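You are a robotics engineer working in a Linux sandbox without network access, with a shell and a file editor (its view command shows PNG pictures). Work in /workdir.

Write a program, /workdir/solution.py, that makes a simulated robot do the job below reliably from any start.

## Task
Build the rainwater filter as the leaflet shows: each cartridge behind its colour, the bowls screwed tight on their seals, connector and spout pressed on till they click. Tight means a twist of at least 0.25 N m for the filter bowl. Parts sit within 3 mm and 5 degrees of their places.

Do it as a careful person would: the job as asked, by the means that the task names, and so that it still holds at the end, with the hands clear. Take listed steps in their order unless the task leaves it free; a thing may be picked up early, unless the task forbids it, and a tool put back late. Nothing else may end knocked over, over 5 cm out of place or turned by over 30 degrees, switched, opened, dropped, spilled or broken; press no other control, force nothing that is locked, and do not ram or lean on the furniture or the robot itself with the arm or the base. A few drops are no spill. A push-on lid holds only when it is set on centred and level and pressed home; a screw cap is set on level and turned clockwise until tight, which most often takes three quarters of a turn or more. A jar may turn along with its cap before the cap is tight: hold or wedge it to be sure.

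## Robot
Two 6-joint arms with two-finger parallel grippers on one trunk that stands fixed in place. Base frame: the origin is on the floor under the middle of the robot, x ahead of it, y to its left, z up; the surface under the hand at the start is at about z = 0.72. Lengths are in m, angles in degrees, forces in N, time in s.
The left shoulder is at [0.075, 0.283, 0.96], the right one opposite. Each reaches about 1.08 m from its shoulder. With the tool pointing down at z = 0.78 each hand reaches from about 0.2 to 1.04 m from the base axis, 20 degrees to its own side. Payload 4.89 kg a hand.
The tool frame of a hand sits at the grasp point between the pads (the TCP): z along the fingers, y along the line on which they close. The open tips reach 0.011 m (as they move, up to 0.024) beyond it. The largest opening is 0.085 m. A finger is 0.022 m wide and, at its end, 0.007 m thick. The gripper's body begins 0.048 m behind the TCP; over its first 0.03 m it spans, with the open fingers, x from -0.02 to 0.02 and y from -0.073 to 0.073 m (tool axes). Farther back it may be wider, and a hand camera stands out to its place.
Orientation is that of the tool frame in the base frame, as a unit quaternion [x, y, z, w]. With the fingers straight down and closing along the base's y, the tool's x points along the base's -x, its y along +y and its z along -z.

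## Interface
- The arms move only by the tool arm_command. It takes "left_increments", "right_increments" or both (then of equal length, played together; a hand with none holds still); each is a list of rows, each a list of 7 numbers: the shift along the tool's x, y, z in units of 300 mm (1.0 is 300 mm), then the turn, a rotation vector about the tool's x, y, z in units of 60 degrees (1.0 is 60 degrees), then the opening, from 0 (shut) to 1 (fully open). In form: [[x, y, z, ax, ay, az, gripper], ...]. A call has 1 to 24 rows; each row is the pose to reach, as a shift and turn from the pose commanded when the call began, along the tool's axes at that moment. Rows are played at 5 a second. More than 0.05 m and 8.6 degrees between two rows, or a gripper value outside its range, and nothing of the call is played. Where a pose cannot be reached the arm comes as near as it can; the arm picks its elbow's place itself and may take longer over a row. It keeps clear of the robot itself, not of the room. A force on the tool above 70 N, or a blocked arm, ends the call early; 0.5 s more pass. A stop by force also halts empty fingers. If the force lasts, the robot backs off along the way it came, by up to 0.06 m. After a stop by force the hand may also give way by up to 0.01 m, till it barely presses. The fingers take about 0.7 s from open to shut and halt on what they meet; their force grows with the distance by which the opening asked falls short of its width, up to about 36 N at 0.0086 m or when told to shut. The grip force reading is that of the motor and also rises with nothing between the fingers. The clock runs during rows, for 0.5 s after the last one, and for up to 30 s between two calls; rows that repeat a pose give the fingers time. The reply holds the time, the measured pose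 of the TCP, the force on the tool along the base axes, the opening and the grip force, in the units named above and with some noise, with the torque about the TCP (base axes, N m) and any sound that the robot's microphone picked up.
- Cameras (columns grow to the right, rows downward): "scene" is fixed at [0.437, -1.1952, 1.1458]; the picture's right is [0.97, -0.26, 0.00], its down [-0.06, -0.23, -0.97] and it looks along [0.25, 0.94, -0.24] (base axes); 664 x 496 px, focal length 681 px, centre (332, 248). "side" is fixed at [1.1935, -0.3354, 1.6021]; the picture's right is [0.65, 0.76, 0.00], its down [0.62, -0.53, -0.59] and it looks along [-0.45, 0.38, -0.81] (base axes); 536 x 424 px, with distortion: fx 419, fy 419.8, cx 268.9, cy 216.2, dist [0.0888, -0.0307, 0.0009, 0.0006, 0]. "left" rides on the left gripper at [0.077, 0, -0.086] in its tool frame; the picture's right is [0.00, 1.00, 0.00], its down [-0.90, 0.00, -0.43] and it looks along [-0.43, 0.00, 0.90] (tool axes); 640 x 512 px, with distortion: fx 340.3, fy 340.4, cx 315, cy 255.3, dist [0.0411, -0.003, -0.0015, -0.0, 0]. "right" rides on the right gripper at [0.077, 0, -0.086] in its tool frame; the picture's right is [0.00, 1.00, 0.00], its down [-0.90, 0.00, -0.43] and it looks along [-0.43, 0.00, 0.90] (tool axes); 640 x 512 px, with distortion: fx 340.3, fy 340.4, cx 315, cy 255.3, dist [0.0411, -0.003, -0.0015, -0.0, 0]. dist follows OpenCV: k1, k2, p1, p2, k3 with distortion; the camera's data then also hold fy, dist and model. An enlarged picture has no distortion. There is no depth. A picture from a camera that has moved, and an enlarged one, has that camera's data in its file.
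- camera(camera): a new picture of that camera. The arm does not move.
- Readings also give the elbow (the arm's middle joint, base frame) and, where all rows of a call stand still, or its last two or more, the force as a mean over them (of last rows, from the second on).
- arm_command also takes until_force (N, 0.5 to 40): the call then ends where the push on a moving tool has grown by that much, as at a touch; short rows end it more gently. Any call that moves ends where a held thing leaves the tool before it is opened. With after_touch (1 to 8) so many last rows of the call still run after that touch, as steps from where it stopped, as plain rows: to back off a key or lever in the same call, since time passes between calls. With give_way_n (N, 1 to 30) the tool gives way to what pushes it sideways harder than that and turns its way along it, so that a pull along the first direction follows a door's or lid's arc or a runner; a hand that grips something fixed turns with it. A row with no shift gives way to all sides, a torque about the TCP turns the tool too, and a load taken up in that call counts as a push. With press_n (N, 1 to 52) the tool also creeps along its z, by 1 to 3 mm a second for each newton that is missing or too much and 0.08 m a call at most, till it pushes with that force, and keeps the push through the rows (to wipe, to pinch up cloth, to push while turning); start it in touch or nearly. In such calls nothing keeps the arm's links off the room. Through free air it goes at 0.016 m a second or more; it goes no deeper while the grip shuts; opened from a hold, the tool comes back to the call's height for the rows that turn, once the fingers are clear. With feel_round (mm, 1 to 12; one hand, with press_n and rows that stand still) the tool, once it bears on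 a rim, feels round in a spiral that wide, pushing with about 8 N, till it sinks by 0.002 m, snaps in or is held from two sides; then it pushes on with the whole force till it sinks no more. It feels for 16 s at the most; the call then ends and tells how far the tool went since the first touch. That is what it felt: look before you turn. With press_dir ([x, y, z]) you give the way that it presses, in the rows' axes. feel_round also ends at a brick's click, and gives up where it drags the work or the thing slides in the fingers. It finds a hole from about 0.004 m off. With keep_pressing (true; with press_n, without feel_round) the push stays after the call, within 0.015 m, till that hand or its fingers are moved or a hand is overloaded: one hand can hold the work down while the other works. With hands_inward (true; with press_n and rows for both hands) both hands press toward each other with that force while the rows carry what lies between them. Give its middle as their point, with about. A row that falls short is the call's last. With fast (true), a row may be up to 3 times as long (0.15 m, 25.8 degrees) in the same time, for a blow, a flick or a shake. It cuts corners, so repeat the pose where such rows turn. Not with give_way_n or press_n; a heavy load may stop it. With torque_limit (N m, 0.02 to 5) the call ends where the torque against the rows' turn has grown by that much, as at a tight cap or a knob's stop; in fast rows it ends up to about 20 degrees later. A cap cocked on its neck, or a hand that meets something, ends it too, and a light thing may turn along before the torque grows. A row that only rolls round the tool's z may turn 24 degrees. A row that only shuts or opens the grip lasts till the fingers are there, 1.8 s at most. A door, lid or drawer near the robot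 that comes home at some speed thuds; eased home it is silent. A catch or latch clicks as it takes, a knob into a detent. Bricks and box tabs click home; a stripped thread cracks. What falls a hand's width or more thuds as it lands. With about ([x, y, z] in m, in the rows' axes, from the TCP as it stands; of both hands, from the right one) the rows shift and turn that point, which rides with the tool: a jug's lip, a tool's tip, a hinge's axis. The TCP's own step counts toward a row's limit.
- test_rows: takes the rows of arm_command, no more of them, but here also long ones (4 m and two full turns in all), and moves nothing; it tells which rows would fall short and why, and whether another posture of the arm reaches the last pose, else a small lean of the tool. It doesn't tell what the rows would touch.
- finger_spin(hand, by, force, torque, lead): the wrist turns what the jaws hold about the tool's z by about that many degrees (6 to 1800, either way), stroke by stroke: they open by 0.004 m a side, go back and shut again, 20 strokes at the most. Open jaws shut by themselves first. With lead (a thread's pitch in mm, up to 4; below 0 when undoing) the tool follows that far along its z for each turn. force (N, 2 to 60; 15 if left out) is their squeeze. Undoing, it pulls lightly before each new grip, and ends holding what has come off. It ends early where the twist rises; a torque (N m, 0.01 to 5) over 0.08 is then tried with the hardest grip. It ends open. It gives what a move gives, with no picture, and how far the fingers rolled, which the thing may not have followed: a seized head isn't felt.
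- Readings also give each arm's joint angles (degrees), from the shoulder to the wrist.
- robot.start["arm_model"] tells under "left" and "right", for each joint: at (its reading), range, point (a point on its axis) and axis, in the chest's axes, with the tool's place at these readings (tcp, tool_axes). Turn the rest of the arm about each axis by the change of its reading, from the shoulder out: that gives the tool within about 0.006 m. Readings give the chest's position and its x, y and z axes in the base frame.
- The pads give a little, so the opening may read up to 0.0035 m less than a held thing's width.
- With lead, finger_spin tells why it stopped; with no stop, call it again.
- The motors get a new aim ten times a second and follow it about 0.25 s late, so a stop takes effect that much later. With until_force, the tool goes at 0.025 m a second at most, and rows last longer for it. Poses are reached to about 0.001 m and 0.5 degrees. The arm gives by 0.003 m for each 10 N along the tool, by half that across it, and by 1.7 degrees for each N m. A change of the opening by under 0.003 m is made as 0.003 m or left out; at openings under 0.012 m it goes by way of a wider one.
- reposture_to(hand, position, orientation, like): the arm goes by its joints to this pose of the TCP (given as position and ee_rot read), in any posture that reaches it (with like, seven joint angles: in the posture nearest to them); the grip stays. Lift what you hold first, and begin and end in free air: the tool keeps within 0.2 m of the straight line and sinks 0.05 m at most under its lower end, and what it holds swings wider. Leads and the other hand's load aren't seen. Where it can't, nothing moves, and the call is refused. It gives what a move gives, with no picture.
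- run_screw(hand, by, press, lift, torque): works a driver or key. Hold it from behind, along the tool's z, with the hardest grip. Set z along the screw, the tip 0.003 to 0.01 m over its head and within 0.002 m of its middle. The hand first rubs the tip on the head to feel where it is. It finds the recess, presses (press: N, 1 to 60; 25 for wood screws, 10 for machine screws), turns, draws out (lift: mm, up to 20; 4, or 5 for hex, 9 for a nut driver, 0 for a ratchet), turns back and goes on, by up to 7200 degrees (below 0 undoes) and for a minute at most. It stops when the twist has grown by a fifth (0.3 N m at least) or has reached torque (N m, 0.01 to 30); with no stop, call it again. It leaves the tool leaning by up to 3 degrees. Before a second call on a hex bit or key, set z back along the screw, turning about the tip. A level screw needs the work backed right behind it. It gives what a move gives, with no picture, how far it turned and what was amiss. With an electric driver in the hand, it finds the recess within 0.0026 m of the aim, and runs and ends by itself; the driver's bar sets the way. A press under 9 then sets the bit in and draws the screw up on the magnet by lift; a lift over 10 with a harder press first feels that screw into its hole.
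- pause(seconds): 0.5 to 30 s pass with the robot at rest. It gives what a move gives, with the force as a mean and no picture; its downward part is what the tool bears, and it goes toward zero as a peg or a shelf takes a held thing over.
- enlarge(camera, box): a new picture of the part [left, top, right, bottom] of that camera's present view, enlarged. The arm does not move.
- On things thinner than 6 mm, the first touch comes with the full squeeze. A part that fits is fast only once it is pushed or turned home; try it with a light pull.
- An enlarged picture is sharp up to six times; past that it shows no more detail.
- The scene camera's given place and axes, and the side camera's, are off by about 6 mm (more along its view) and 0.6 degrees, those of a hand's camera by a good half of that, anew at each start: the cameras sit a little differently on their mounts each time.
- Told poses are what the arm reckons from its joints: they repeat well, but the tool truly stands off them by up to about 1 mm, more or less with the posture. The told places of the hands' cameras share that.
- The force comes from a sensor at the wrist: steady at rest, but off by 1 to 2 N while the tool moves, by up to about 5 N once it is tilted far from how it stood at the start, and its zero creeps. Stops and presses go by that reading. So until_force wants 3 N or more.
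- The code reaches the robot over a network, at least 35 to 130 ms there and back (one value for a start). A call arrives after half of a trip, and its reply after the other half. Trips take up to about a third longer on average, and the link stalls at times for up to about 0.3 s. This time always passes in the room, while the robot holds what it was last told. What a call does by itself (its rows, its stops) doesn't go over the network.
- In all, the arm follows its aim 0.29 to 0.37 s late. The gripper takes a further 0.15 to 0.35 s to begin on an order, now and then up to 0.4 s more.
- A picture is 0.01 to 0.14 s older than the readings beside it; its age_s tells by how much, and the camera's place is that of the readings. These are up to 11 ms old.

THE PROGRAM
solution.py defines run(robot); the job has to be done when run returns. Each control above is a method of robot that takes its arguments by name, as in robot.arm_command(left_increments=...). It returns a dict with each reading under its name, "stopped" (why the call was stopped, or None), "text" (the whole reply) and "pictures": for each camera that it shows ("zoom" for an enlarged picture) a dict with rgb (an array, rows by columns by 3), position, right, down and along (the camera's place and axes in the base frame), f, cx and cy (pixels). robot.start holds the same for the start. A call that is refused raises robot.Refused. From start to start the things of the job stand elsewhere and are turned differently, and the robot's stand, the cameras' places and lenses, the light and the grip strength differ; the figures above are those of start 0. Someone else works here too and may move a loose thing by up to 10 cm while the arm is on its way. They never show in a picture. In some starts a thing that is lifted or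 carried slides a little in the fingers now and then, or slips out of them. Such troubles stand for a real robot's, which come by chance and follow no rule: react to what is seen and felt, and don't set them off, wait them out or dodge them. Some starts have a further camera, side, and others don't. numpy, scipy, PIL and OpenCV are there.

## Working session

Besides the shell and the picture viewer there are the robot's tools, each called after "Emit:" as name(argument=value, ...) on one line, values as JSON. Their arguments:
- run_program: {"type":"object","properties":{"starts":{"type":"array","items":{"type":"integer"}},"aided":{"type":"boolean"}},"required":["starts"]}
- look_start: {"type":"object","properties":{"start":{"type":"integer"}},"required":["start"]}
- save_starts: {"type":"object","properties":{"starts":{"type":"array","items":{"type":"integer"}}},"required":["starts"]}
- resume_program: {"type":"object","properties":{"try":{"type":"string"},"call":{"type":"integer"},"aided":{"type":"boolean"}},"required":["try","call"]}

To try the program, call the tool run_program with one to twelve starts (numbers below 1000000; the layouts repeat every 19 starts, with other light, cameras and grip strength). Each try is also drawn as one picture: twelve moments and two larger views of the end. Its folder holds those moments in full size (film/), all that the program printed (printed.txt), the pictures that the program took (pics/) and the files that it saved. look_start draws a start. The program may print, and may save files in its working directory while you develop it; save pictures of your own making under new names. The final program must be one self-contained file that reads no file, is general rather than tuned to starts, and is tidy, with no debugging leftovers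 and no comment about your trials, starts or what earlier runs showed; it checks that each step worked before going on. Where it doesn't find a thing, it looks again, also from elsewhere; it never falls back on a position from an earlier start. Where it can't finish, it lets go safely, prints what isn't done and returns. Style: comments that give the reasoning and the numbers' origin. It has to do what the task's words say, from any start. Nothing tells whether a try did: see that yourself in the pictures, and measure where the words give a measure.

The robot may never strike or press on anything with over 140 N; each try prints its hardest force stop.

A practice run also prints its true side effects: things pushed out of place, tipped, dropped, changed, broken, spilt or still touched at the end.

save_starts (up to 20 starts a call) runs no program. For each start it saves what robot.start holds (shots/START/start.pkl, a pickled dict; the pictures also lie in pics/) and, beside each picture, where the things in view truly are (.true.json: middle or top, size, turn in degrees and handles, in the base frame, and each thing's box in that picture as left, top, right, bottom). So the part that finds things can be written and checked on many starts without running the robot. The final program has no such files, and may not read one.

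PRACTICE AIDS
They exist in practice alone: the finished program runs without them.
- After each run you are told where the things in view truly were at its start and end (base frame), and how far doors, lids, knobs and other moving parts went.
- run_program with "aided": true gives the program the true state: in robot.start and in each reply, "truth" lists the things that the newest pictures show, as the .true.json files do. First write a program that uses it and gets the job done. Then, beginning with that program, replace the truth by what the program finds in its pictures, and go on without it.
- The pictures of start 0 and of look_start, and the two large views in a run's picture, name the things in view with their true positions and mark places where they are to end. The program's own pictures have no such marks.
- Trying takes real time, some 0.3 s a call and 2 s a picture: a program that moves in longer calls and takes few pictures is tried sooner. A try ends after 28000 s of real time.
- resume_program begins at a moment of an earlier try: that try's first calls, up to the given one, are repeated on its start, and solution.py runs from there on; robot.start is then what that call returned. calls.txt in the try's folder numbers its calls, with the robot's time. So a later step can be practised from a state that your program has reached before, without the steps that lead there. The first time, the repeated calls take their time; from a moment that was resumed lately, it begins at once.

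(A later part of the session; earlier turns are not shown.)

```bash
cd /workdir; cat src/a_head.py src/b_arm.py src/g_hand.py; cat mock.py; cat /tmp/r1.py
```

```text
"""Builds the rainwater filter in the leaflet's order: seals, cartridges, bowls, hose connector, spout.

Lengths are in m, angles in degrees, forces in N. A pose is a 4 x 4 matrix in the robot's base frame.
A part's own frame has its origin in the middle of its underside and z along its axis; the spout's
arch points along its x, and so does the filter base from its inlet to its outlet.
"""
import functools
import itertools
from collections import namedtuple

import cv2
import numpy as np
from scipy.optimize import least_squares
from scipy.spatial import ConvexHull
from scipy.spatial.transform import Rotation

MM = 0.001
EX, EY, EZ = np.eye(3)
HANDS = ("left", "right")
TABLE = 0.72  # the height of the table top, from the task


class Trouble(Exception):
    """A step went wrong in a way that looking again and a new attempt may mend."""


# ---------------------------------------------------------------------------------------------
# Poses
# ---------------------------------------------------------------------------------------------

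def pose(position=(0, 0, 0), rotation=np.eye(3)):
    """One pose, or a stack of them if position or rotation is a stack."""
    position, rotation = np.asarray(position, float), np.asarray(rotation, float)
    T = np.zeros(np.broadcast_shapes(position.shape[:-1], rotation.shape[:-2]) + (4, 4))
    T[..., :3, :3], T[..., :3, 3], T[..., 3, 3] = rotation, position, 1
    return T


def spin(axis, degrees):
    vectors = np.asarray(degrees, float)[..., None] * axis
    matrices = Rotation.from_rotvec(vectors.reshape(-1, 3), degrees=True).as_matrix()
    return matrices.reshape(vectors.shape + (3,))


def turn(axis, degrees):
    return pose(rotation=spin(axis, degrees))


def nudge(six):
    """The pose for a shift (m) and a rotation vector (rad)."""
    return pose(six[:3], cv2.Rodrigues(np.array(six[3:], float))[0])


def inverse(T):
    back = np.swapaxes(T[..., :3, :3], -1, -2)
    return pose(-(back @ T[..., :3, 3:])[..., 0], back)


def carry(T, points):
    return points @ np.swapaxes(T[..., :3, :3], -1, -2) + T[..., None, :3, 3]


def shifted(T, vector):
    return pose(T[..., :3, 3] + vector, T[..., :3, :3])


def backed(T, distance):
    """A tool pose drawn back along its fingers."""
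    return T @ pose([0, 0, -distance])


def unit(v):
    return v / np.maximum(np.linalg.norm(v, axis=-1, keepdims=True), 1e-12)


def heading(v):
    return np.degrees(np.arctan2(v[..., 1], v[..., 0]))


def wrap(degrees):
    return (degrees + 180) % 360 - 180


def tilt_of(T):
    return np.degrees(np.arccos(np.clip(T[..., 2, 2], -1, 1)))


def gap(A, B):
    """Distance and angle between two poses."""
    cosine = (np.einsum("...ij,...ij", A[..., :3, :3], B[..., :3, :3]) - 1) / 2
    return np.linalg.norm(A[..., :3, 3] - B[..., :3, 3], axis=-1), np.degrees(np.arccos(np.clip(cosine, -1, 1)))


def blend(A, B, shares):
    """Poses on the straight way from A to B."""
    step = inverse(A) @ B
    vector = Rotation.from_matrix(step[:3, :3]).as_rotvec()
    shares = np.asarray(shares, float)[:, None]
    return A @ pose(shares * step[:3, 3], Rotation.from_rotvec(shares * vector).as_matrix())


def pointing(azimuth, lean):
    """Tool axes with the fingers leaning from straight down toward the azimuth, the camera trailing."""
    return spin(EZ, azimuth) @ spin(EY, -np.asarray(lean, float)) @ np.diag([-1.0, 1.0, -1.0])


def circle(count):
    angles = (np.arange(count) + 0.5) * 2 * np.pi / count
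    return np.stack([np.cos(angles), np.sin(angles), np.zeros(count)], axis=1)


def grid(*axes):
    return np.array(list(itertools.product(*axes)), float)


# ---------------------------------------------------------------------------------------------
# An arm's reach
# ---------------------------------------------------------------------------------------------

class Linkage:
    """Closed-form kinematics of one arm, elbow up, with its measures taken from robot.start["arm_model"].

    Its six angles are: the heading of the arm's plane, the upper arm from the vertical, the elbow's
    bend, the pitch of the last but one axis, the tool's lean out of the plane, and the tool's roll.
    """

    # The joints' ranges less a margin. A straight elbow cannot yield, and with the tool square to the
    # arm's plane the wrist spins wildly, so both are kept well away.
    LOW = np.array([-160, -60, 14, -60, -66, -171])
    HIGH = np.array([160, 105, 150, 110, 66, 171])

    def __init__(self, model, chest):
        points = np.array(model["point"]) + chest
        across = np.array(model["axis"][1])
        in_plane = lambda v: np.linalg.norm(v - (v @ across) * across)
        self.foot = points[0]
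        self.upper, self.fore = in_plane(points[3] - points[1]), in_plane(points[4] - points[3])
        self.offset = (points[5] - self.foot) @ across
        tcp, tool_z, fifth = np.array(model["tcp"]) + chest, np.array(model["tool_axes"][2]), unit(np.array(model["axis"][5]))
        self.wrist, self.tool = abs((tcp - points[5]) @ fifth), (tcp - points[5]) @ tool_z

    @staticmethod
    def _plane(angle):
        zero = np.zeros_like(angle)
        return np.stack([np.cos(angle), np.sin(angle), zero], -1), np.stack([-np.sin(angle), np.cos(angle), zero], -1)

    def angles(self, T):
        """Angles for tool poses; out of reach the elbow's bend comes out as 0."""
        x, z = T[..., :3, 0], T[..., :3, 2]
        centre = T[..., :3, 3] - self.tool * z - self.foot
        distance = np.hypot(centre[..., 0], centre[..., 1])
        plane = np.radians(heading(centre)) - np.arcsin(np.clip(self.offset / distance, -1, 1))
        out, across = self._plane(plane)
        fifth = unit(np.cross(z, across))
        joint = centre - self.wrist * fifth
        ahead, up = (joint * out).sum(-1), joint[..., 2]
        cosine = (ahead ** 2 + up ** 2 - self.upper ** 2 - self.fore ** 2) / (2 * self.upper * self.fore)
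        bend = np.arccos(np.clip(cosine, -1, 1))
        shoulder = np.arctan2(ahead, up) - np.arctan2(self.fore * np.sin(bend), self.upper + self.fore * np.cos(bend))
        pitch = np.arctan2(fifth[..., 2], (fifth * out).sum(-1))
        lean = np.arcsin(np.clip((z * across).sum(-1), -1, 1))
        roll = np.arctan2((np.cross(-fifth, x) * z).sum(-1), (-fifth * x).sum(-1))
        return np.degrees(np.stack([plane, shoulder, bend, pitch, lean, roll], -1))

    def joints(self, q):
        """Shoulder, elbow, the wrist's three joints and the tool pose for angles."""
        plane, shoulder, bend, pitch = (np.radians(q[..., i])[..., None] for i in range(4))
        out, across = self._plane(plane[..., 0])
        elbow = self.foot + self.upper * (np.sin(shoulder) * out + np.cos(shoulder) * EZ)
        first = elbow + self.fore * (np.sin(shoulder + bend) * out + np.cos(shoulder + bend) * EZ)
        second = first + self.offset * across
        centre = second + self.wrist * (np.cos(pitch) * out + np.sin(pitch) * EZ)
        axes = spin(EZ, q[..., 0]) @ spin(EY, -q[..., 3]) @ spin(EX, q[..., 4]) @ pointing(0, 0) @ spin(EZ, q[..., 5])
        places = np.stack([np.broadcast_to(self.foot, elbow.shape), elbow, first, second, centre], -2)
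        return places, pose(centre + self.tool * axes[..., 2], axes)

    def slack(self, T):
        """Degrees left to the nearest limit; negative for a pose out of reach."""
        q = self.angles(T)
        return np.minimum(q - self.LOW, self.HIGH - q).min(-1)


# ---------------------------------------------------------------------------------------------
# One arm with its gripper and camera
# ---------------------------------------------------------------------------------------------

def paced(path, step, degrees=7.5):
    """Rows along a dense path, within the limits of 50 mm and 8.6 degrees a row, with a gentle start and end."""
    distances, angles = gap(path[:-1], path[1:])
    progress = np.r_[0, np.cumsum(np.maximum(distances / step, angles / degrees))]
    count = max(1, int(np.ceil(progress[-1])))
    shares = np.r_[np.arange(count) + 0.5, count] / count if count > 2 else np.arange(1, count + 1) / count
    return path[np.r_[np.searchsorted(progress, shares[:-1] * progress[-1]), -1].astype(int)]


def straight(A, B):
    return blend(A, B, np.linspace(0, 1, 300))


class Hand:
    """Rows are relative to the commanded pose, which no reply tells: aim keeps track of it."""

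    def __init__(self, robot, side):
        self.robot, self.side, self.reply = robot, side, robot.start
        self.arm = Linkage(robot.start["arm_model"][side], np.array(robot.start["chest position"]))
        self.aim, self.opening = self.measured, self.width
        self.mount = inverse(self.measured) @ View(robot.start["pictures"][side]).T
        self.fix, self.tint = np.eye(4), None
        self.load, self.hold = None, None  # the thing in the fingers, and its pose in the tool's frame
        self.rests = 0  # how often the arm has come to rest since its aim was last lost
        self.sounds = ""

    def reading(self, name):
        return np.array(self.reply[f"{self.side}_{name}"])

    @property
    def measured(self):
        return pose(self.reading("position"), Rotation.from_quat(self.reading("ee_rot")).as_matrix())

    @property
    def width(self):
        return float(self.reading("width"))

    def play(self, poses, opening=None, **options):
        """Plays poses as rows. Tells whether a touch or a twist, as asked for in the options, ended them."""
        self.opening = self.opening if opening is None else opening
        for chunk in np.array_split(poses, -(-len(poses) // 24)):
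            steps = inverse(self.aim) @ chunk
            turns = Rotation.from_matrix(steps[:, :3, :3]).as_rotvec(degrees=True)
            for before, vector in zip(turns, turns[1:]):
                if before @ vector < -90 ** 2:  # past half a turn the vector must grow on, not flip
                    vector -= 360 * unit(vector)
            rows = np.c_[steps[:, :3, 3] / 0.3, turns / 60, np.full(len(chunk), min(self.opening / 0.085, 1))]
            try:
                self.reply = self.robot.arm_command(**{f"{self.side}_increments": rows.tolist()}, **options)
            except self.robot.Refused as refusal:
                raise Trouble(f"a move was refused: {refusal}")
            stopped = self.reply["stopped"] or ""
            distance, angle = gap(chunk[-1], self.measured)
            astray = (distance > 0.015 or angle > 5) and "press_n" not in options  # more than the arm's lag explains
            self.aim, self.rests = (self.measured, 0) if stopped or astray or "press_n" in options else (chunk[-1], self.rests)
            self.sounds += "".join(line for line in self.reply["text"].splitlines() if "heard" in line)
            if self.load:
                self.load.T = self.measured @ self.hold
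                if self.width < 2.5 * MM or "left the tool" in stopped:
                    self.load.lose()
                    self.load = None
                    raise Trouble("it slipped out of the fingers")
            if "asked" in stopped:
                return True
            if stopped or astray:
                raise Trouble(stopped or "the arm fell short")
        return False

    def settle(self, rows, opening=None):
        """Plays rows that end in free air and waits for the arm. It stops some 0.4 mm off, differently each time:
        the mean over its last stops tells the commanded pose best."""
        self.play(np.r_[rows, rows[[-1, -1]]], opening)
        self.rests += 1
        self.aim = blend(self.aim, self.measured, [1 / min(self.rests, 4)])[0]

    def line(self, T, opening=None, step=0.025):
        self.settle(paced(straight(self.aim, T), step), opening)

    def feel(self, T, force=4, step=4 * MM):
        """Goes straight to a pose, slowly. Tells whether it touched something first."""
        rows = paced(straight(self.aim, T), step, 2)
        return self.play(np.r_[rows, rows[[-1]]], until_force=force)

    def press(self, force, rows):
        """Pushes straight down, however the tool stands. The arm gives way by about 0.5 mm a newton, and its
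        commanded pose would stay that much too deep: so the push is eased off again."""
        for newtons, count in ((force, rows), (1, 5)):
            self.play(self.aim[None].repeat(count, 0), press_n=newtons, press_dir=(-self.aim[2, :3]).tolist())

    def grip(self, opening):
        self.play(self.aim[None], opening)
        self.play(self.aim[None])  # the fingers begin up to 0.75 s late

    def snap(self, centre=None, radius=None):
        """A picture, or an enlarged one of a ball in view."""
        tool = self.measured
        if centre is None:
            picture = self.robot.camera(camera=self.side)["pictures"][self.side]
        else:
            lens = View(self.robot.start["pictures"][self.side])
            lens.T = tool @ self.mount
            half = lens.size / lens.size[1] * lens.focal * radius / np.linalg.norm(centre - lens.eye)
            corners = np.clip(np.clip(lens.project(centre), half, lens.size - half) + [-half, half], 0, lens.size)
            picture = self.robot.enlarge(camera=self.side, box=corners.astype(int).ravel().tolist())["pictures"]["zoom"]
        view = View(picture, gripper_shape(self.width).at(tool))
        # The picture's axes are told more finely than the tool's, but its place has an error of its own:
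        # so the camera is hung on the tool's position, which is what the fingers go by.
        view.T[:3, 3] = tool[:3, 3] + view.T[:3, :3] @ self.mount[:3, :3].T @ self.mount[:3, 3]
        view.T, view.side = view.T @ self.fix, self.side
        if self.tint is not None:
            view.balance(self.tint)
        return view
# offline planning on saved survey states: mock.py start...
import sys,os,glob,time,pickle
os.makedirs('/tmp/mk',exist_ok=True)
ARGS=sys.argv[1:]
MODS=('a_head','b_arm','c_shapes','c_models','d_view','e_see','f_search','g_hand','h_plan','i_bench','j_job')
for m in MODS: exec(compile(open(f'/workdir/src/{m}.py').read(),m,'exec'))
z=open('/workdir/src/z_dev.py').read(); exec(z[:z.index('_print=print')]); exec(z[z.index('def _load'):z.index('def _step')])
class Rb:
    class Refused(Exception): pass
    start=None
S=dict(rows=0,calls=0)
def play(h,poses,opening=None,**o):
    h.opening=h.opening if opening is None else opening
    P=np.r_[h.aim[None],poses]; d,a=gap(P[:-1],P[1:])
    if d.max()>0.05 or a.max()>8.6: print('   STEP',d.max(),a.max())
    if h.arm.slack(poses).min()<-3: print('   SLACK',h.arm.slack(poses).min(),h.arm.angles(poses)[h.arm.slack(poses).argmin()])
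    if h.side=='left':
        J=h.arm.joints(h.arm.angles(poses))[0][:,2]; J=J[(J[:,0]>0.52)&(J[:,0]<0.85)]; S['y']=max(S.get('y',0),J[:,1].max(initial=0))
    h.aim=poses[-1]; S['rows']+=len(poses); S['calls']+=1
    h.reply=dict(h.reply); h.reply[h.side+'_position']=h.aim[:3,3]; h.reply[h.side+'_ee_rot']=Rotation.from_matrix(h.aim[:3,:3]).as_quat(); h.reply[h.side+'_width']=h.opening or S['w']
    if h.load: h.load.T=h.measured@h.hold
    return False
Hand.play=play; Hand.snap=lambda h,*a:None
Job.read_heading=Bench.measure=Bench.review=Job.measure_hold=lambda *a,**k:None
agreement=lambda *a:(1,100)
def lower(s,hand,goal,target):
    hand.line(target(goal.release)); hand.load.clicked=goal.way=='press'; return True
Job.lower=lower; Job.press_home=staticmethod(lambda h:True)
def settle_seal(s,seal,goal):
    s.look(s.where(goal)[:3,3],0.2)
Job.settle_seal=settle_seal
def screw(s,b):
    t=time.time(); hand,grip,first,sweep=s.plan_strokes(b); s.travel(hand,backed(b.T@turn(EZ,first)@grip.T,NEAR),grip.opening); S['line']+=' [%s%.0f/%d]'%(hand.side[0],180-tilt_of(grip.T),sweep); b.seat=shifted(b.seat,-0.009*EZ); s.update(s.base,s.base.T)
Job.screw=screw; ATTEMPTS=7
def catch_up(s):
    if not s.things[-1].sure and s.things[-1].T is not None and not s.things[-1].missed: s.things[-1].sure=True
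    if any(t.missed for t in s.things): raise Trouble("missed")
Bench.catch_up=catch_up
_ch=Job.choose
def choose(s,k,g):
    t=time.time(); p=_ch(s,k,g); S['w']=p.grip.width; T=s.where(p.goal)@p.spin@p.grip.T
    S['line']+=' %s:%s%.0f(%.0f,%.0f)%s%s'%(p.part.kind[:3],p.hand.side[0],p.cost,180-tilt_of(p.part.T@p.grip.T),180-tilt_of(T),'' if p.goal is g else '>'+(p.goal.on.kind+'%.0f'%heading(p.goal.T[:3,0]) if p.goal.on else 'set'),' t%.0f'%(time.time()-t) if time.time()-t>3 else '')
    return p
Job.choose=choose
def load(a):
    d=sorted(x for x in glob.glob('/workdir/runs/02[12]_start%s'%a) if glob.glob(x+'/state_*'))[-1]; f=min(glob.glob(d+'/state_*.pkl'),key=lambda f:int(f.split('_')[-1][:-4]))
    job=_load(Rb(),f)
    for t in job.things:
        if t.kind=='seal' and tilt_of(t.T)<3 and t.T[2,3]>0.728: t.T=pose([*t.T[:2,3],0.733])
    return job
if __name__=='__main__':
  for a in ARGS:
    job=load(a); S.update(line='',rows=0,calls=0,y=0); t=time.time()
    try:
        for name,kind,goal in job.steps(job.colours): job.mount(kind,goal)
        job.park()
    except Trouble as e: S['line']+=' FAIL %s'%e
    print(a,int(a)%19,S['line'],'rows',S['rows'],'maxy %.2f'%S['y'],'cpu %.0f'%(time.time()-t),flush=True)
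def built(a,upto=10):
    job=load(a); S.update(line='',rows=0,calls=0); steps=job.steps(job.colours)
    for name,kind,goal in steps[:upto]:
        part=[t for t in job.things if t.kind==kind and t.seat is None][0]; part.seat=goal.T; part.clicked=True
    job.update(job.base,job.base.T)
    for h in job.hands: h.aim=ready_pose(h.arm)
    return job,steps
import sys; sys.argv=sys.argv[:1]; __name__='x'
exec(open('/workdir/mock.py').read())
np.set_printoptions(suppress=True,linewidth=170,precision=1)
job=_load(Rb(),'/workdir/runs/024_start194/state_390.pkl'); S.update(line='',rows=0,calls=0)
name,kind,goal=job.steps(job.colours)[-1]
sp=job.things[-1]; sp.T=pose([0.5403,0.2513,0])@turn(EZ,-91.4)@flat_spout(np.sign(sp.T[2,1]))
job.crowded={}
p=job.plan(sp,sp.T,goal); print(p.cost,_P(p.grip.T))
S['w']=p.grip.width; job.take(p); h=p.hand
A=h.aim; B=shifted(job.where(goal)@inverse(h.hold),(goal.entry+0.02)*EZ)
print(_P(A),h.arm.angles(A),h.arm.slack(A)); print(_P(B),h.arm.angles(B),h.arm.slack(B))
room=job.room(h); load=(kind,h.hold)
print(room.clearance([A,B],h.width,load))
for height in np.arange(TABLE,TABLE+0.5,0.04):
    a,b=room.raised(A,height),room.raised(B,height)
    qa,qb=h.arm.angles(a),h.arm.angles(b); path=h.arm.joints(qa+np.linspace(0,1,30)[:,None]*(qb-qa))[1]
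    print('%.2f'%height,_P(a),_P(b),(room.clearance(path,h.width,load)*1e3).round().astype(int))
    print('     ',(room.clearance(straight(A,a)[::30],h.width,load)*1e3).round().astype(int),(room.clearance(straight(b,B)[::30],h.width,load)*1e3).round().astype(int))
```

```bash
cd /workdir; cat src/i_bench.py
```

```text
# ---------------------------------------------------------------------------------------------
# What is known of the table, and how it is kept up to date
# ---------------------------------------------------------------------------------------------

# Large and plain things come first, since what has been found explains away its share of the pictures.
INVENTORY = ("base", "leaflet", "seal", "seal", "seal", "rest", "bowl", "bowl", "bowl",
             "blue cartridge", "black cartridge", "white cartridge", "connector", "stand", "spout")
AIDS = ("leaflet", "rest", "stand")  # these only matter as obstacles
# Heights (mm) at which a thing may stand level: first where it is set out, then where it may land on the base or in its place.
LEVELS = {"seal": (13, 0, 29.5), "bowl": (0, 29, 44), "connector": (0, 29, 46), "spout": (12, 0, 29, 36.5),
          **{f"{colour} cartridge": (0, 29, 48) for colour in ("white", "blue", "black")}}
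FOUND, GONE = 0.34, 0.22  # a thing rates 0.4 to 0.8 where it is, and a false match under 0.3


class Thing:
    def __init__(self, kind):
        self.kind, self.T = kind, None
        self.sure = False  # whether it is still where it was last seen
        self.missed = False  # whether it has yet to be looked for
        self.seat = None  # its pose on the base, once it sits there
        self.views = []  # the last close pictures of it where it now is
        self.turned = 0  # how far a bowl has been screwed on
        self.clicked = False

    def lose(self):
        self.sure, self.missed, self.views = False, True, []

    @property
    def shape(self):
        return SHAPES[self.kind].at(self.T)

    @property
    def middle(self):
        return carry(self.T, part_body(self.kind).points).mean(0)


def raised_by(millimetres, rotation=np.eye(3)):
    return pose((TABLE + millimetres * MM) * EZ, rotation)


def flat_spout(side):
    """On either side, the spout lies on the rim of its socket and the top of its arch."""
    return raised_by(13.4, spin(EX, side * 94))


def stances(kind, facing):
    """The ways in which a thing can rest, each with the headings to try: first those as it is set out,
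    then those of a part that has fallen. A lying spout may be propped up at either end. The two ends
    of the base look alike, so it is taken to face the way nearest to that in which it faced before."""
    half, step = {"base": (90, 4), "rest": (90, 4), "leaflet": (180, 5), "spout": (180, 8)}.get(kind, (1, 2))
    headings = facing + np.arange(-half, half, step)
    level = [(raised_by(height), headings) for height in LEVELS.get(kind, (0,))]
    if kind in ("base", "seal", *AIDS):
        return [level]
    if kind == "spout":
        propped = [raised_by(height, spin(EX, side * slope)) for side in (-1, 1) for height, slope in ((27, 100), (10, 76))]
        return [[(T, headings) for T in (flat_spout(-1), flat_spout(1), *propped)], level]
    return [level[:1], level[1:], [(raised_by(SHAPES[kind].halves[0, 0] / MM, spin(EX, 90)), np.arange(0, 360, 12))]]


def best_views(kind, T, others, views):
    """The four pictures that show most of a thing from closest by."""
    points = carry(T, part_body(kind).points[:60])
    return sorted(views, key=lambda view: -showing(others, view, points).mean() ** 2 / np.linalg.norm(points.mean(0) - view.eye))[:4]


def refine(kind, T, others, views, tolerance, shape=None):
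    """The fitted pose and its rating. A thing is taken to rest flat, unless a free pose fits clearly better."""
    shape, results = shape or SHAPES[kind], []
    middle = pose(carry(T, part_body(kind).points).mean(0))
    if kind == "spout" and tilt_of(T) > 45:
        flat, axis = flat_spout(np.sign(T[2, 1])), 2
    else:
        flat, axis = min(map(raised_by, LEVELS.get(kind, (0,))), key=lambda level: abs(level[2, 3] - T[2, 3])), 0
    flat = pose([*T[:2, 3], 0]) @ turn(EZ, heading(T[:3, axis]) - heading(flat[:3, axis])) @ flat
    if gap(flat, T)[0] < 6 * MM and gap(flat, T)[1] < 15:
        swivel = 5 * (kind in ("base", "spout", "rest", "leaflet"))
        # The base's height is left a little free, since the arm's own height is only good to 1 mm.
        found, quality, _ = fit(shape, flat, twists(middle, (10, 10, 0.7 * (kind == "base")), (0, 0, swivel)), others, views, tolerance)
        results.append((quality + 0.07, quality, found))
    if not results or kind == "seal" or axis:
        found, quality, _ = fit(shape, T, twists(middle, (10, 10, 6), (10, 10, 10 * (kind == "spout" or tilt_of(T) > 45))),
                                others, views, tolerance)
        results.append((quality * (not results or gap(found, results[0][2])[1] > 3), quality, found))
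    _, quality, T = max(results, key=lambda result: result[0])
    return T, quality * np.sqrt(agreement(shape.at(T), others, views)[0])


class Bench:
    """The two hands and all things on the table."""

    def __init__(self, robot):
        self.hands = [Hand(robot, side) for side in HANDS]
        self.hand = None  # the one at work; the other waits in its ready pose
        self.things = [Thing(kind) for kind in INVENTORY]
        self.base, self.stand = self.things[0], self.things[-2]
        self.starts = np.array([hand.aim[:3, 3] for hand in self.hands])
        self.ground = np.zeros((0, 3))  # the corners of the area in which things have been seen: there the table is sure to be

    def able(self):
        """The hands whose cameras can be trusted, the one at work first."""
        return sorted((hand for hand in self.hands if hand.tint is not None), key=lambda hand: hand is not self.hand)

    def scene(self, *without):
        known = (thing for thing in self.things if (thing if thing.seat is None else self.base).sure and thing not in without)
        return join(SHAPES["seal"][:0], *(thing.shape for thing in known))

    def laden(self, thing):
        """A thing's shape in its own frame; that of the base includes what sits on it."""
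        return join(SHAPES[thing.kind], *(SHAPES[part.kind].at(part.seat) for part in self.things if part.seat is not None and thing is self.base))

    def room(self, hand, *without):
        feet = np.array([each.arm.foot for each in self.hands])
        x, y, z = feet[0] / MM
        # The table, the robot's cross-beam 160 mm under its shoulders, the shoulders and the other arm.
        solids = [box([-2000, 2000], [-2000, 2000], [600, TABLE / MM], "wood"),
                  box([x - 120, x + 120], [-y - 140, y + 140], [z - 220, z - 160], "hand"),
                  *(rod(foot / MM - 160 * EZ, foot / MM + 70 * EZ, 150, "hand") for foot in feet)]
        for other in self.hands:
            if other is not hand:
                waiting = other.aim if self.hand in (None, hand) else ready_pose(other.arm)
                joints = np.r_[other.arm.joints(other.arm.angles(waiting))[0], [waiting[:3, 3]]] / MM
                solids += [rod(a, b, 170, "hand") for a, b in zip(joints, joints[1:])]
        # What could not be found again still counts as an obstacle where it was last seen.
        solids += [self.laden(thing).at(thing.T) for thing in self.things
                   if not (thing.sure or thing.missed or thing.T is None or thing in without)]
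        return Room(hand, join(self.scene(hand.load, *without), *solids), np.r_[self.ground, self.starts, feet])

    # Getting about

    def travel(self, hand, goal, opening=None):
        if self.hand not in (None, hand):
            self.park()
        self.hand = hand
        opening = hand.opening if opening is None else opening
        room, load = self.room(hand), hand.load and (hand.load.kind, hand.hold)
        width = hand.width if hand.load else opening
        if opening != hand.opening and room.clearance(hand.aim, width)[0] < AMPLE / 2:  # the fingers need room to move
            self.travel(hand, room.raised(hand.aim, hand.aim[2, 3] + 0.08))
        legs = room.route(goal, width, load)
        hand.settle(np.concatenate([paced(leg, 0.03 if load else 0.04) for leg in legs]), opening)

    def park(self):
        self.travel(self.hand, ready_pose(self.hand.arm))

    def look(self, centre, distance, toward=None, lean=0):
        """A picture of a place from a distance, by the hand that gets nearest to the wanted bearing and lean."""
        choices = []
        for hand in self.able():
            bearing = heading(centre - hand.arm.foot) if toward is None else toward
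            options = grid(bearing + ROUND, (-20, -10, 0, 10, 20, 30, 40), (1, 1.3))
            axes = pointing(options[:, 0], options[:, 1])
            poses = pose(centre - (axes @ (hand.mount[:3, 3] + distance * options[:, 2:] * hand.mount[:3, 2])[..., None])[..., 0], axes)
            costs = abs(wrap(options[:, 0] - bearing)) + abs(options[:, 1] - lean) + 40 * options[:, 2] + 30 * (hand is not self.hand)
            room = self.room(hand)
            choices += [(cost, room, T) for cost, T, slack in zip(costs, poses, hand.arm.slack(poses)) if slack > 3]
        for _, room, T in sorted(choices, key=lambda choice: choice[0]):
            if room.clearance(T, 0.085)[0] > 0.9 * AMPLE:
                self.travel(room.hand, T, 0.085)
                return room.hand.snap()
        raise Trouble("no hand can look there")

    # Finding things

    def survey(self):
        """Each hand calibrates its camera over the spot where it started; those pictures also show the table."""
        views = []
        self.hand = self.hands[1]
        for hand, spot in zip(self.hands, 0.8 * self.starts + 0.2 * self.starts[::-1]):
            own = []
            # Rolls and leans of the tool make a fault in the camera's mount show as a shift of the grain.
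            for roll, lean, height in ((-85, 0, 0.3), (0, 0, 0.3), (85, 0, 0.3), (30, 25, 0.3), (-30, -15, 0.38), (0, 15, 0.46)):
                low = pose([*spot[:2], TABLE], pointing(heading(spot) + roll, lean))
                self.travel(hand, self.room(hand).raised(low, TABLE + height), 0.085)
                own.append(hand.snap())
            fix, tint, matches = calibrate(own, spot + 0.08 * unit(spot * [1, 1, 0]))
            if matches < 100:
                print(f"the {hand.side} camera could not be calibrated, so that hand rests")
                continue
            hand.fix, hand.tint = fix, tint
            for view in own:
                view.balance(tint)
            views += own
        middle = self.starts.mean(0) * [1, 1, 0]
        middle += 0.15 * unit(middle) + TABLE * EZ
        across = np.cross(EZ, unit(middle * [1, 1, 0]))
        for offset in (None, -0.25, 0.25, 0, -0.4, 0.4):
            if offset is not None:
                views.append(self.look(middle + offset * across, 0.5))
            for thing in self.things[:-1]:
                if not thing.sure:
                    self.find(thing, views, middle, 0.7)
            if all(thing.sure for thing in self.things[:-1]):
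                break
        # Chrome is hard to make out from afar: the spout is sought from close by, beginning at its stand.
        spout = self.things[-1]
        spout.T = pose(self.stand.middle if self.stand.sure else middle)
        spout.lose()

    def guesses(self, thing, views, centre, radius, fallen):
        """Lists of poses worth fitting, one for each way of resting. The spout may stand on its stand, facing any way;
        the seal rest, of wood like the table, is likely to be under the row of seals."""
        shape, others, stand = self.laden(thing), self.scene(thing), self.stand
        if thing.kind == "spout" and stand.sure:
            upright = stand.T @ pose([0, 0, 0.012]) @ turn(EZ, np.arange(0, 360, 8))
            best = best_views("spout", upright[0], others, views)
            yield sorted(upright, key=lambda T: -resemblance(shape[STEM:].at(T), others, best, 3 * MM))[:2]
        seals = np.array([seal.T[:3, 3] for seal in self.things if seal.kind == "seal" and seal.sure])
        if thing.kind == "rest" and len(seals) == 3:
            row = max(itertools.combinations(seals, 2), key=lambda pair: np.linalg.norm(pair[0] - pair[1]))
            yield [pose([*seals.mean(0)[:2], TABLE], spin(EZ, heading(row[0] - row[1])))]
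        for ways in stances(thing.kind, 0 if thing.T is None else heading(thing.T[:3, 0]))[:None if fallen else 1]:
            yield [T for _, T in candidates(shape, ways, others, views, centre, radius)[:40]]

    def find(self, thing, views, centre, radius, fallen=False, least=FOUND):
        """Seeks a thing in pictures, among the things that are known."""
        kind, others = thing.kind, self.scene(thing)
        twins = [other.T for other in self.things if other.sure and other is not thing and other.kind == kind]

        def possible(T, share, slack):
            """Whether it would touch the table or some other thing there, without being inside one."""
            points = carry(T, part_body(kind).points[:400])
            distances = np.minimum(others.distances(points).min(0, initial=1), points[:, 2] - TABLE)
            return distances.min() < slack and (distances < -3 * MM).mean() < share and all(gap(T, twin)[0] > 0.02 for twin in twins)

        for guesses in self.guesses(thing, views, centre, radius, fallen):
            results = []
            for T in [T for T in guesses if possible(T, 0.3, 0.02)][:8 if kind == "spout" else 3]:
                best = best_views(kind, T, others, views)
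                T, rating = refine(kind, T, others, best, 0.012, self.laden(thing))
                # A seal rests on the seal rest, which is only sought after it.
                if rating > least and possible(T, 0.1, 0.02 if kind == "seal" else 4 * MM) and agreement(self.laden(thing).at(T), others, best)[1] > 80:
                    results.append((rating, T, best))
            if results:
                _, T, best = max(results, key=lambda result: result[0])
                self.update(thing, T)
                thing.sure, thing.missed, thing.views = True, False, best[:2]
                ground = np.r_[self.ground, carry(T, part_body(kind).points)]
                self.ground = ground[ConvexHull(ground[:, :2]).vertices]
                return True
        return False

    def seek(self, thing):
        """Looks for a thing round where it was last, from more and more sides, then farther off."""
        middle = np.r_[self.ground, self.starts].mean(0)
        centre = (middle if thing.T is None else thing.T[:3, 3]) * [1, 1, 0] + TABLE * EZ
        bearing, views = heading(centre), []
        for turned, distance, share in ((-45, 0.3, 0), (45, 0.3, 0), (0, 0.4, 0), (90, 0.3, 0), (-90, 0.3, 0), (0, 0.55, 0.5), (0, 0.6, 1)):
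            place = centre + share * (middle - centre) * [1, 1, 0]
            views.append(self.look(place, distance, bearing + turned))
            least = FOUND + 0.05 * max(0, 5 - len(views))  # a doubtful match is worth another look
            if len(views) > 1 and self.find(thing, views, place, distance - 0.1, len(views) > 2, least):
                return
        raise Trouble(f"the {thing.kind} is not to be seen")

    def catch_up(self):
        """Finds again whatever is no longer where it was."""
        for thing in self.things:
            if thing.missed:
                try:
                    self.seek(thing)
                except Trouble as trouble:
                    print(trouble)
                    thing.missed = False

    # Measuring things

    def update(self, thing, T):
        thing.T = T
        for part in self.things:
            if part.seat is not None and thing is self.base:
                part.T = T @ part.seat

    def measure(self, thing, view):
        """Brings a thing's pose up to date, together with its last pictures if it has not moved since."""
        others = self.scene(thing)
        if agreement(thing.shape, others, [view])[1] < 6:  # it is hidden, so this picture tells nothing
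            return
        # A wide search may settle on a neighbouring edge, and a narrow one misses a shift: the better match wins.
        T, rating = max((refine(thing.kind, thing.T, others, [view], tolerance) for tolerance in (2 * MM, 6 * MM)), key=lambda result: result[1])
        if rating < GONE:
            thing.lose()
            raise Trouble(f"the {thing.kind} is not where it was")
        still = gap(T, thing.T)[0] < 4 * MM
        thing.views = [old for old in thing.views[:2] if still and old.side == view.side]
        thing.views.insert(0, view)
        self.update(thing, refine(thing.kind, T, others, thing.views, 2 * MM)[0] if len(thing.views) > 1 else T)

    def review(self, view, *without):
        """Someone else may move things: those in plain view are checked."""
        for thing in self.things:
            if thing.sure and thing.seat is None and thing not in without:
                others, points = self.scene(thing), carry(thing.T, part_body(thing.kind).points[:200])
                if showing(others, view, points).mean() > 0.8 and refine(thing.kind, thing.T, others, [view], 5 * MM)[1] < GONE:
                    thing.lose()
        if any(thing.missed for thing in self.things):
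            raise Trouble("something has been moved")

    def read_labels(self):
        """The colours before the necks, from the inlet on. Seen from the labels' side the inlet is on the left."""
        base, colours = self.base, {"white": "white", "blue": "navy", "black": "black"}
        patch = grid(np.linspace(-28, 28, 15), [-50], np.linspace(9, 22, 5)) * MM
        ends = [base.T, base.T @ turn(EZ, 180)]
        ends.sort(key=lambda T: -T[:3, 1] @ T[:3, 3])  # the side toward the robot first
        for T in ends * 2:
            view = self.look(carry(T, patch).mean(0), 0.3, heading(T[:3, 1]), 20)
            before = base.T
            self.measure(base, view)
            T = base.T @ inverse(before) @ T
            points = [carry(T, patch + x * MM * EX) for x in NECKS]
            seen = [sample(view.colours, view.project(p))[showing(self.scene(), view, p)] for p in points]
            shares = [{name: likeness(c, [list(PAINTS).index(paint)]).sum() / (len(c) + 5) for name, paint in colours.items()} for c in seen]
            order = max(itertools.permutations(colours), key=lambda order: sum(share[name] for share, name in zip(shares, order)))
            if all(share[name] > 0.3 for share, name in zip(shares, order) if name != "white"):
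                self.update(base, T)
                return order
        raise Trouble("the labels on the base can't be read")
```

```bash
cd /workdir; sed -n 1,300p src/j_job.py
```

```text
# ---------------------------------------------------------------------------------------------
# The job
# ---------------------------------------------------------------------------------------------

# A goal is a pose on a thing or on the table, and the way of getting there. Its two heights are over that pose:
# where the part is let go, and where it comes clear of the neck, peg, cartridge or stub that it goes onto.
Goal = namedtuple("Goal", "T on way release entry")
Plan = namedtuple("Plan", "cost part origin goal hand grip spin")
HOVER, NEAR, RETREAT = 0.1, 0.045, 0.07  # how far back the hand looks twice before it grips, and goes after it lets go
PITCH, THREAD = 3 * MM, 1080  # a bowl sinks 3 mm a turn and meets its seal after three turns
TIGHT = 0.42  # N m: well over the 0.25 that are asked, given a reading that is good to 0.05
PUSHED = ("press", "twist")  # the ways that end with a click
ATTEMPTS = 15  # moves and retries for one part; a spout in a tight spot takes five moves


def on_table(T):
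    return Goal(T, None, "set", 0, 0.02)


def strain(arm, poses):
    """What poses (..., k) that follow each other cost: a leaning tool, a rolled wrist and joints near their limits."""
    slack = arm.slack(poses).min(-1)
    cost = 180 - tilt_of(poses[..., 0, :, :]) + abs(arm.angles(poses[..., 0, :, :])[..., 5]) / 15 + 2 * np.maximum(10 - slack, 0)
    return np.where(slack > 0, cost, np.inf)


class Job(Bench):
    def __init__(self, robot):
        super().__init__(robot)
        self.shunned = []  # tool poses at which something went wrong, so that a new attempt is a different one
        self.crowded = {}  # costs of poses that have been worked out for the move being planned

    def where(self, goal):
        return goal.on.T @ goal.T if goal.on else goal.T

    def resting(self, goal):
        return shifted(self.where(goal), goal.release * EZ)

    # Planning

    def plan(self, part, start, goal, bound=np.inf):
        """The best hand and grip to bring a part from a pose to a goal, if there is one that costs less than the bound."""
        table, end = grips(part.kind), self.where(goal)
        G = np.array([grip.T for grip in table])
        spins = turn(EZ, [0] if part.kind == "spout" else ROUND)
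        picks, low, high = start @ G, goal.release, goal.entry + 0.02
        pressed = goal.way in PUSHED
        path = shifted(end, np.c_[[low - 8 * MM * pressed, (low + high) / 2, high]] * EZ)  # the fingers may slide 8 mm under a push
        if goal.way == "twist":
            path[1:] = start @ turn(EZ, wrap(heading(end[:3, 0]) - heading(start[:3, 0])) * np.array([0.35, 0.7]))
        picks = np.stack([picks, backed(picks, NEAR / 2), backed(picks, NEAR), backed(picks, HOVER), shifted(picks, 0.04 * (goal.way != "twist") * EZ)], -3)
        places = np.stack([(T @ spins)[:, None] @ G for T in path] + [backed((shifted(end, low * EZ) @ spins)[:, None] @ G, RETREAT)], -3)
        best = None
        for hand in self.able():
            whole, room = self.room(hand, part), self.room(hand, part)
            whole.scene = join(room.scene, SHAPES[part.kind].at(start))
            costs = strain(hand.arm, picks) + 1.5 * strain(hand.arm, places) + [grip.cost for grip in table] + 15 * (hand is not self.hand)
            for T in self.shunned:
                for poses in (picks[..., 0, :, :], places[..., 0, :, :]):
                    distance, angle = gap(T, poses)
                    costs = costs + 25 * ((distance < 0.03) & (angle < 25))

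            def crowding(poses, grip, load, target):
                """The cost of passing close to things, or of not seeing the target."""
                around, opening = (room, grip.width + 2 * MM) if load else (whole, grip.opening)
                clear = around.clearance(poses[0], opening)[0]
                if clear > 0:
                    clear = min(clear, around.clearance(poses[1:4], opening).min() + MM,
                                room.clearance(poses[0], grip.width)[0],
                                room.clearance(poses[2], grip.width, load if goal.way != "twist" else None)[0] + MM)
                eye = (poses[2] @ hand.mount)[:3, 3]
                hidden = room.scene.cast(eye, unit(target - eye)[None])[0][0] < np.linalg.norm(target - eye) - 0.025
                return 3 * max(0, 6 - clear / MM) + hidden * (60 if load and goal.way in ("slide", "press") else 10) if clear > 0 else np.inf

            for flat in np.argsort(costs, axis=None):
                s, g = divmod(flat, len(table))
                cost, grip = costs[s, g], table[g]
                if cost >= bound:
                    break
                if not sound(part.kind, g, pressed):
                    continue
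                ends = {(hand.side, part, grip.opening, bool(load), (poses[:2].round(4) + 0).tobytes()): (poses, grip, load, target)
                        for poses, load, target in ((picks[g], None, picks[g, 0, :3, 3]),
                                                    (places[s, g], (part.kind, inverse(grip.T)), end[:3, 3]))}
                for key in sorted(ends, key=lambda key: key not in self.crowded):
                    if cost < bound and key not in self.crowded:
                        self.crowded[key] = crowding(*ends[key])
                    cost += self.crowded.get(key, 0)
                if cost < bound:
                    bound, best = cost, Plan(cost, part, start, goal, hand, grip, spins[s])
        return best

    def clearings(self, part, stance, headings):
        """Free places on the table for a part, 0.1 m apart, those nearest to it first."""
        ground, others = np.r_[self.ground, self.starts], self.scene(part)
        edges = ConvexHull(ground[:, :2]).equations
        spots = grid(*(np.arange(low, high, 0.04) for low, high in zip(ground.min(0)[:2], ground.max(0)[:2])), [0])
        poses = (pose(spots)[:, None] @ turn(EZ, headings) @ stance).reshape(-1, 4, 4)
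        points, free = part_body(part.kind).centres, np.zeros((0, 4, 4))
        for T in sorted(poses, key=lambda T: np.linalg.norm(T[:3, 3] - part.T[:3, 3])):
            placed, (distance, angle) = carry(T, points), gap(T, free)
            if (not ((distance < 0.1) & (angle < 20)).any() and (placed[:, :2] @ edges[:, :2].T + edges[:, 2]).max() < 0
                    and others.distances(placed).min() > 0.025):
                free = np.r_[free, T[None]]
                yield on_table(T)

    def waysides(self, part):
        """Where a part can be put in order to take a better hold of it, or to have it out of the way."""
        if part.kind != "spout":
            return itertools.islice(self.clearings(part, raised_by(0), [0]), 16)
        lying = itertools.islice(self.clearings(part, flat_spout(np.copysign(1, part.T[2, 1])), ROUND[::2]), 160)
        return [*lying, *(Goal(pose(0.012 * EZ) @ turn(EZ, angle), self.stand, "slide", 0, 0.018) for angle in ROUND[::2] if self.stand.sure)]

    def choose(self, kind, goal):
        """The next move toward a goal: straight there if that can be done, else by way of another place."""
        parts = [thing for thing in self.things if thing.kind == kind and thing.seat is None]
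        if not any(part.sure for part in parts):
            self.seek(parts[0])
        parts = [part for part in parts if part.sure]
        self.crowded, best, bound = {}, None, np.inf
        finals = [(0, goal)]  # where the part may be put, each with the cost of what then remains to do
        if goal.way == "twist":
            # Most grips hide the spout's arch from the camera. So it is first stood on its outlet, facing any way
            # from which it can be twisted into place, and is looked at there.
            if gap(parts[0].T, self.where(goal))[0] < goal.entry - 4 * MM:
                self.read_heading(parts[0], goal)
                if best := self.plan(parts[0], parts[0].T, goal):
                    return best
            stops = {angle: goal._replace(T=goal.T @ turn(EZ, angle), way="slide") for angle in range(-120, 121, 20)}
            plans = {angle: self.plan(parts[0], self.resting(stop), goal) for angle, stop in stops.items()}
            finals = sorted(((plan.cost + 15 * bool(angle) + abs(angle) / 4, stops[angle]) for angle, plan in plans.items() if plan), key=lambda final: final[0])

        def cheapest(part, start, targets, bound):
            """The best move to any of the targets, with the cost of all that follows it."""
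            best = None
            for remaining, target in targets:
                if plan := remaining < bound and self.plan(part, start, target, bound - remaining):
                    best = plan._replace(cost=plan.cost + remaining)
                    bound = best.cost
            return best

        for part in parts:
            if not self.lying_on(part):
                best = cheapest(part, part.T, finals, best.cost if best else np.inf) or best
        if best:
            return best
        for part in parts:
            for burden in self.lying_on(part):
                if best := next(filter(None, (self.plan(burden, burden.T, stop) for stop in self.waysides(burden))), None):
                    return best
            stops, targets = list(self.waysides(part)), finals
            for _ in range(3):  # backward from the goal: by way of one stop, then of two, then of three
                onward = []
                for stop in stops:
                    if second := cheapest(part, self.resting(stop), targets[:6], bound):
                        onward.append((second.cost, stop))
                        best = cheapest(part, part.T, onward[-1:], bound) or best
                        bound = best.cost if best else bound
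                if best:
                    return best
                stops = [stop for stop in stops if not any(stop is other for _, other in onward)]
                targets = sorted(onward, key=lambda target: target[0])
        for part in parts:
            part.lose()  # perhaps it was seen wrongly
        raise Trouble("no hand can bring it there")

    def lying_on(self, part):
        """The loose parts that would be lifted along with this one."""
        points = carry(part.T, part_body(part.kind).points)
        above = np.concatenate([points + height * EZ for height in (0.006, 0.012, 0.018)])
        return [thing for thing in self.things[1:] if thing.sure and thing.seat is None and thing is not part and thing.kind not in AIDS
                and thing.shape.distances(above).min() < min(-MM, thing.shape.distances(points - 0.006 * EZ).min())]

    # Taking and bringing

    def take(self, plan):
        """The part is measured twice on the way in, and must still be there before the fingers shut."""
        part, hand, grip = plan.part, plan.hand, plan.grip
        self.travel(hand, backed(part.T @ grip.T, HOVER), grip.opening)
        view = hand.snap()
        self.measure(part, view)
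        self.review(view, part)
        hand.line(backed(part.T @ grip.T, NEAR))
        self.measure(part, hand.snap())
        distance, angle = gap(plan.origin, part.T)
        target = part.T @ grip.T
        if distance > 8 * MM or angle > 10 or self.room(hand).clearance(target, grip.opening)[0] < -1.5 * MM:
            raise Trouble("it lies otherwise than was thought")
        hand.line(backed(target, NEAR - 5 * MM))
        if hand.feel(backed(target, -grip.spare)) and (inverse(hand.measured) @ target)[2, 3] > 2.5 * MM:
            self.shunned.append(target)
            part.lose()
            raise Trouble("the fingers touched something on the way in")
        share, points = agreement(part.shape, self.scene(part), [hand.snap()])
        if points > 20 and share < 0.3:
            part.lose()
            raise Trouble(f"the {part.kind} is not between the fingers")
        hand.grip(0)
        if not -4 * MM < hand.width - grip.width < 3 * MM or hand.width < 3 * MM:
            self.shunned.append(target)
            hand.grip(grip.opening)
            part.lose()
            raise Trouble("the fingers did not close on it")
        # The shutting fingers have centred the part between them.
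        off = (inverse(hand.measured) @ target)[1, 3]
        hand.load, hand.hold = part, pose([0, -off, 0]) @ inverse(hand.measured) @ part.T
        part.views = []
        if plan.goal.way != "twist":
            hand.line(shifted(hand.aim, 0.04 * EZ), step=0.015)

    def measure_hold(self, hand, view):
        """A part may have slid along the pads or swung between them; across them it can't move."""
        part = hand.load
        pads = backed(hand.measured, -0.015)
        freedom = twists(pads, (2, 0.3, 2), (0.3, 1.5, 0.3))
        if part.kind == "spout":
            freedom = np.r_[freedom, twists(part.T, (0, 0, 0), (0, 0, 3))]
        T, quality, weight = fit(SHAPES[part.kind], part.T, freedom, self.scene(part), [view], 5 * MM)
        if weight > 15 and quality > GONE:
            part.T, hand.hold = T, inverse(hand.measured) @ T

    def bring(self, plan):
        """Just over its goal the part is measured together with the base, so that the camera's errors cancel."""
        part, goal, hand = plan.part, plan.goal, plan.hand
        target = lambda height: shifted(self.where(goal) @ plan.spin @ inverse(hand.hold), height * EZ)
        for _ in range(2):
            self.travel(hand, target(goal.entry + 0.02))
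            view = hand.snap()
            if goal.on:
                self.measure(goal.on, view)
            self.measure_hold(hand, view if part.kind not in ("connector", "spout") else hand.snap(part.T[:3, 3] + 0.03 * EZ, 0.05))
            hand.line(target(goal.entry + 0.008))
            if self.lower(hand, goal, target):
                part.T = shifted(self.where(goal) @ plan.spin, goal.release * (goal.way in ("screw", "slide")) * EZ)
                return self.let_go(plan)
            hand.line(target(goal.entry + 0.02), step=0.01)
        self.shunned.append(target(0))
        raise Trouble("it does not go on")

    def read_heading(self, spout, goal):
        """Finds the way that the spout faces on its outlet, from two sides, to about a degree."""
        shape, turns, scores = SHAPES["spout"], turn(EZ, np.arange(-75, 75, 0.5)), 0
        for aside in (-35, 35):
            view = self.look(spout.middle, 0.2, heading(spout.middle) + aside)
            self.measure(self.base, view)
            others, T = self.scene(spout), pose(self.resting(goal)[:3, 3], spin(EZ, heading(spout.T[:3, 0])))
            T = fit(shape[:STEM], T, twists(T, (1.5, 1.5, 0.7), (0, 0, 0)), others, [view], 3 * MM)[0]
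            scores = scores + np.array([outlined(shape[STEM + 1:].at(T @ turned), others, view) for turned in turns])
        spout.T, spout.views = T @ turns[np.argmax(scores)], []

    def twist_home(self, plan):
        """The spout is turned on its stub to face outward. It lags by up to a sixth of the angle, and once it has
        clicked it no longer turns: so after more than a slight twist it is looked at again before it is pressed on."""
        part, hand, end = plan.part, plan.hand, self.where(plan.goal)
        angle = wrap(heading(end[:3, 0]) - heading(plan.origin[:3, 0]))
        hand.settle(paced(pose(part.T[:3, 3]) @ turn(EZ, np.linspace(0, angle, 200)) @ pose(-part.T[:3, 3]) @ hand.aim, 0.01, 3))
        ready = abs(angle) < 6
        part.clicked = ready and self.press_home(hand)
        part.T = end if part.clicked else self.resting(plan.goal)
        self.let_go(plan)
        if ready and not part.clicked:
            self.shunned.append(part.T @ plan.grip.T)
            raise Trouble("it does not click")

    @staticmethod
    def let_go(plan):
        hand = plan.hand
        hand.load = None
        hand.grip(plan.grip.width + 5.2 * MM)  # no wider than needed: inside a seal the finger has the peg at its back
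        hand.line(backed(hand.aim, RETREAT), step=0.015)

    def lower(self, hand, goal, target):
        """Tells whether the part went down to where it is let go."""
        left = lambda: hand.measured[2, 3] - target(0)[2, 3]
        hand.sounds = ""
        if goal.way in ("drop", "screw"):
            # A seal is let go where the inner finger meets the top of the neck, and drops round it.
            hand.feel(target(goal.release - 5 * MM), step=3 * MM)
            return left() < goal.release + 4 * MM
        if not self.slide_on(hand, goal, target, left):
            return False
        if goal.way == "press":
            hand.load.clicked = self.press_home(hand)
            return hand.load.clicked
        if goal.way == "slide":
            hand.press(11, 10)  # enough for the stub's friction, too little for the click
        elif left() > goal.release:
            hand.feel(target(goal.release - 4 * MM))
        return left() < goal.release + 4 * MM

    def slide_on(self, hand, goal, target, left):
        """A hole finds its peg or stub from 1 mm off. If the part stops on the rim it is lifted and tried nearby,
        most of all along the camera's line of sight, where the measurement is least sure."""
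        ahead = unit((hand.aim @ hand.mount)[:3, 2] * [1, 1, 0])
        for forward, aside in sorted(grid(range(-3, 4), (0, -1, 1)), key=lambda steps: np.hypot(*steps * [1, 1.6]))[:15]:
            shift = 1.2 * MM * (forward * ahead + aside * np.cross(EZ, ahead))
            hand.line(shifted(target(goal.entry + 3 * MM), shift), step=5 * MM)
            if hand.feel(shifted(target(goal.entry - 6 * MM), shift), step=2.5 * MM):
```

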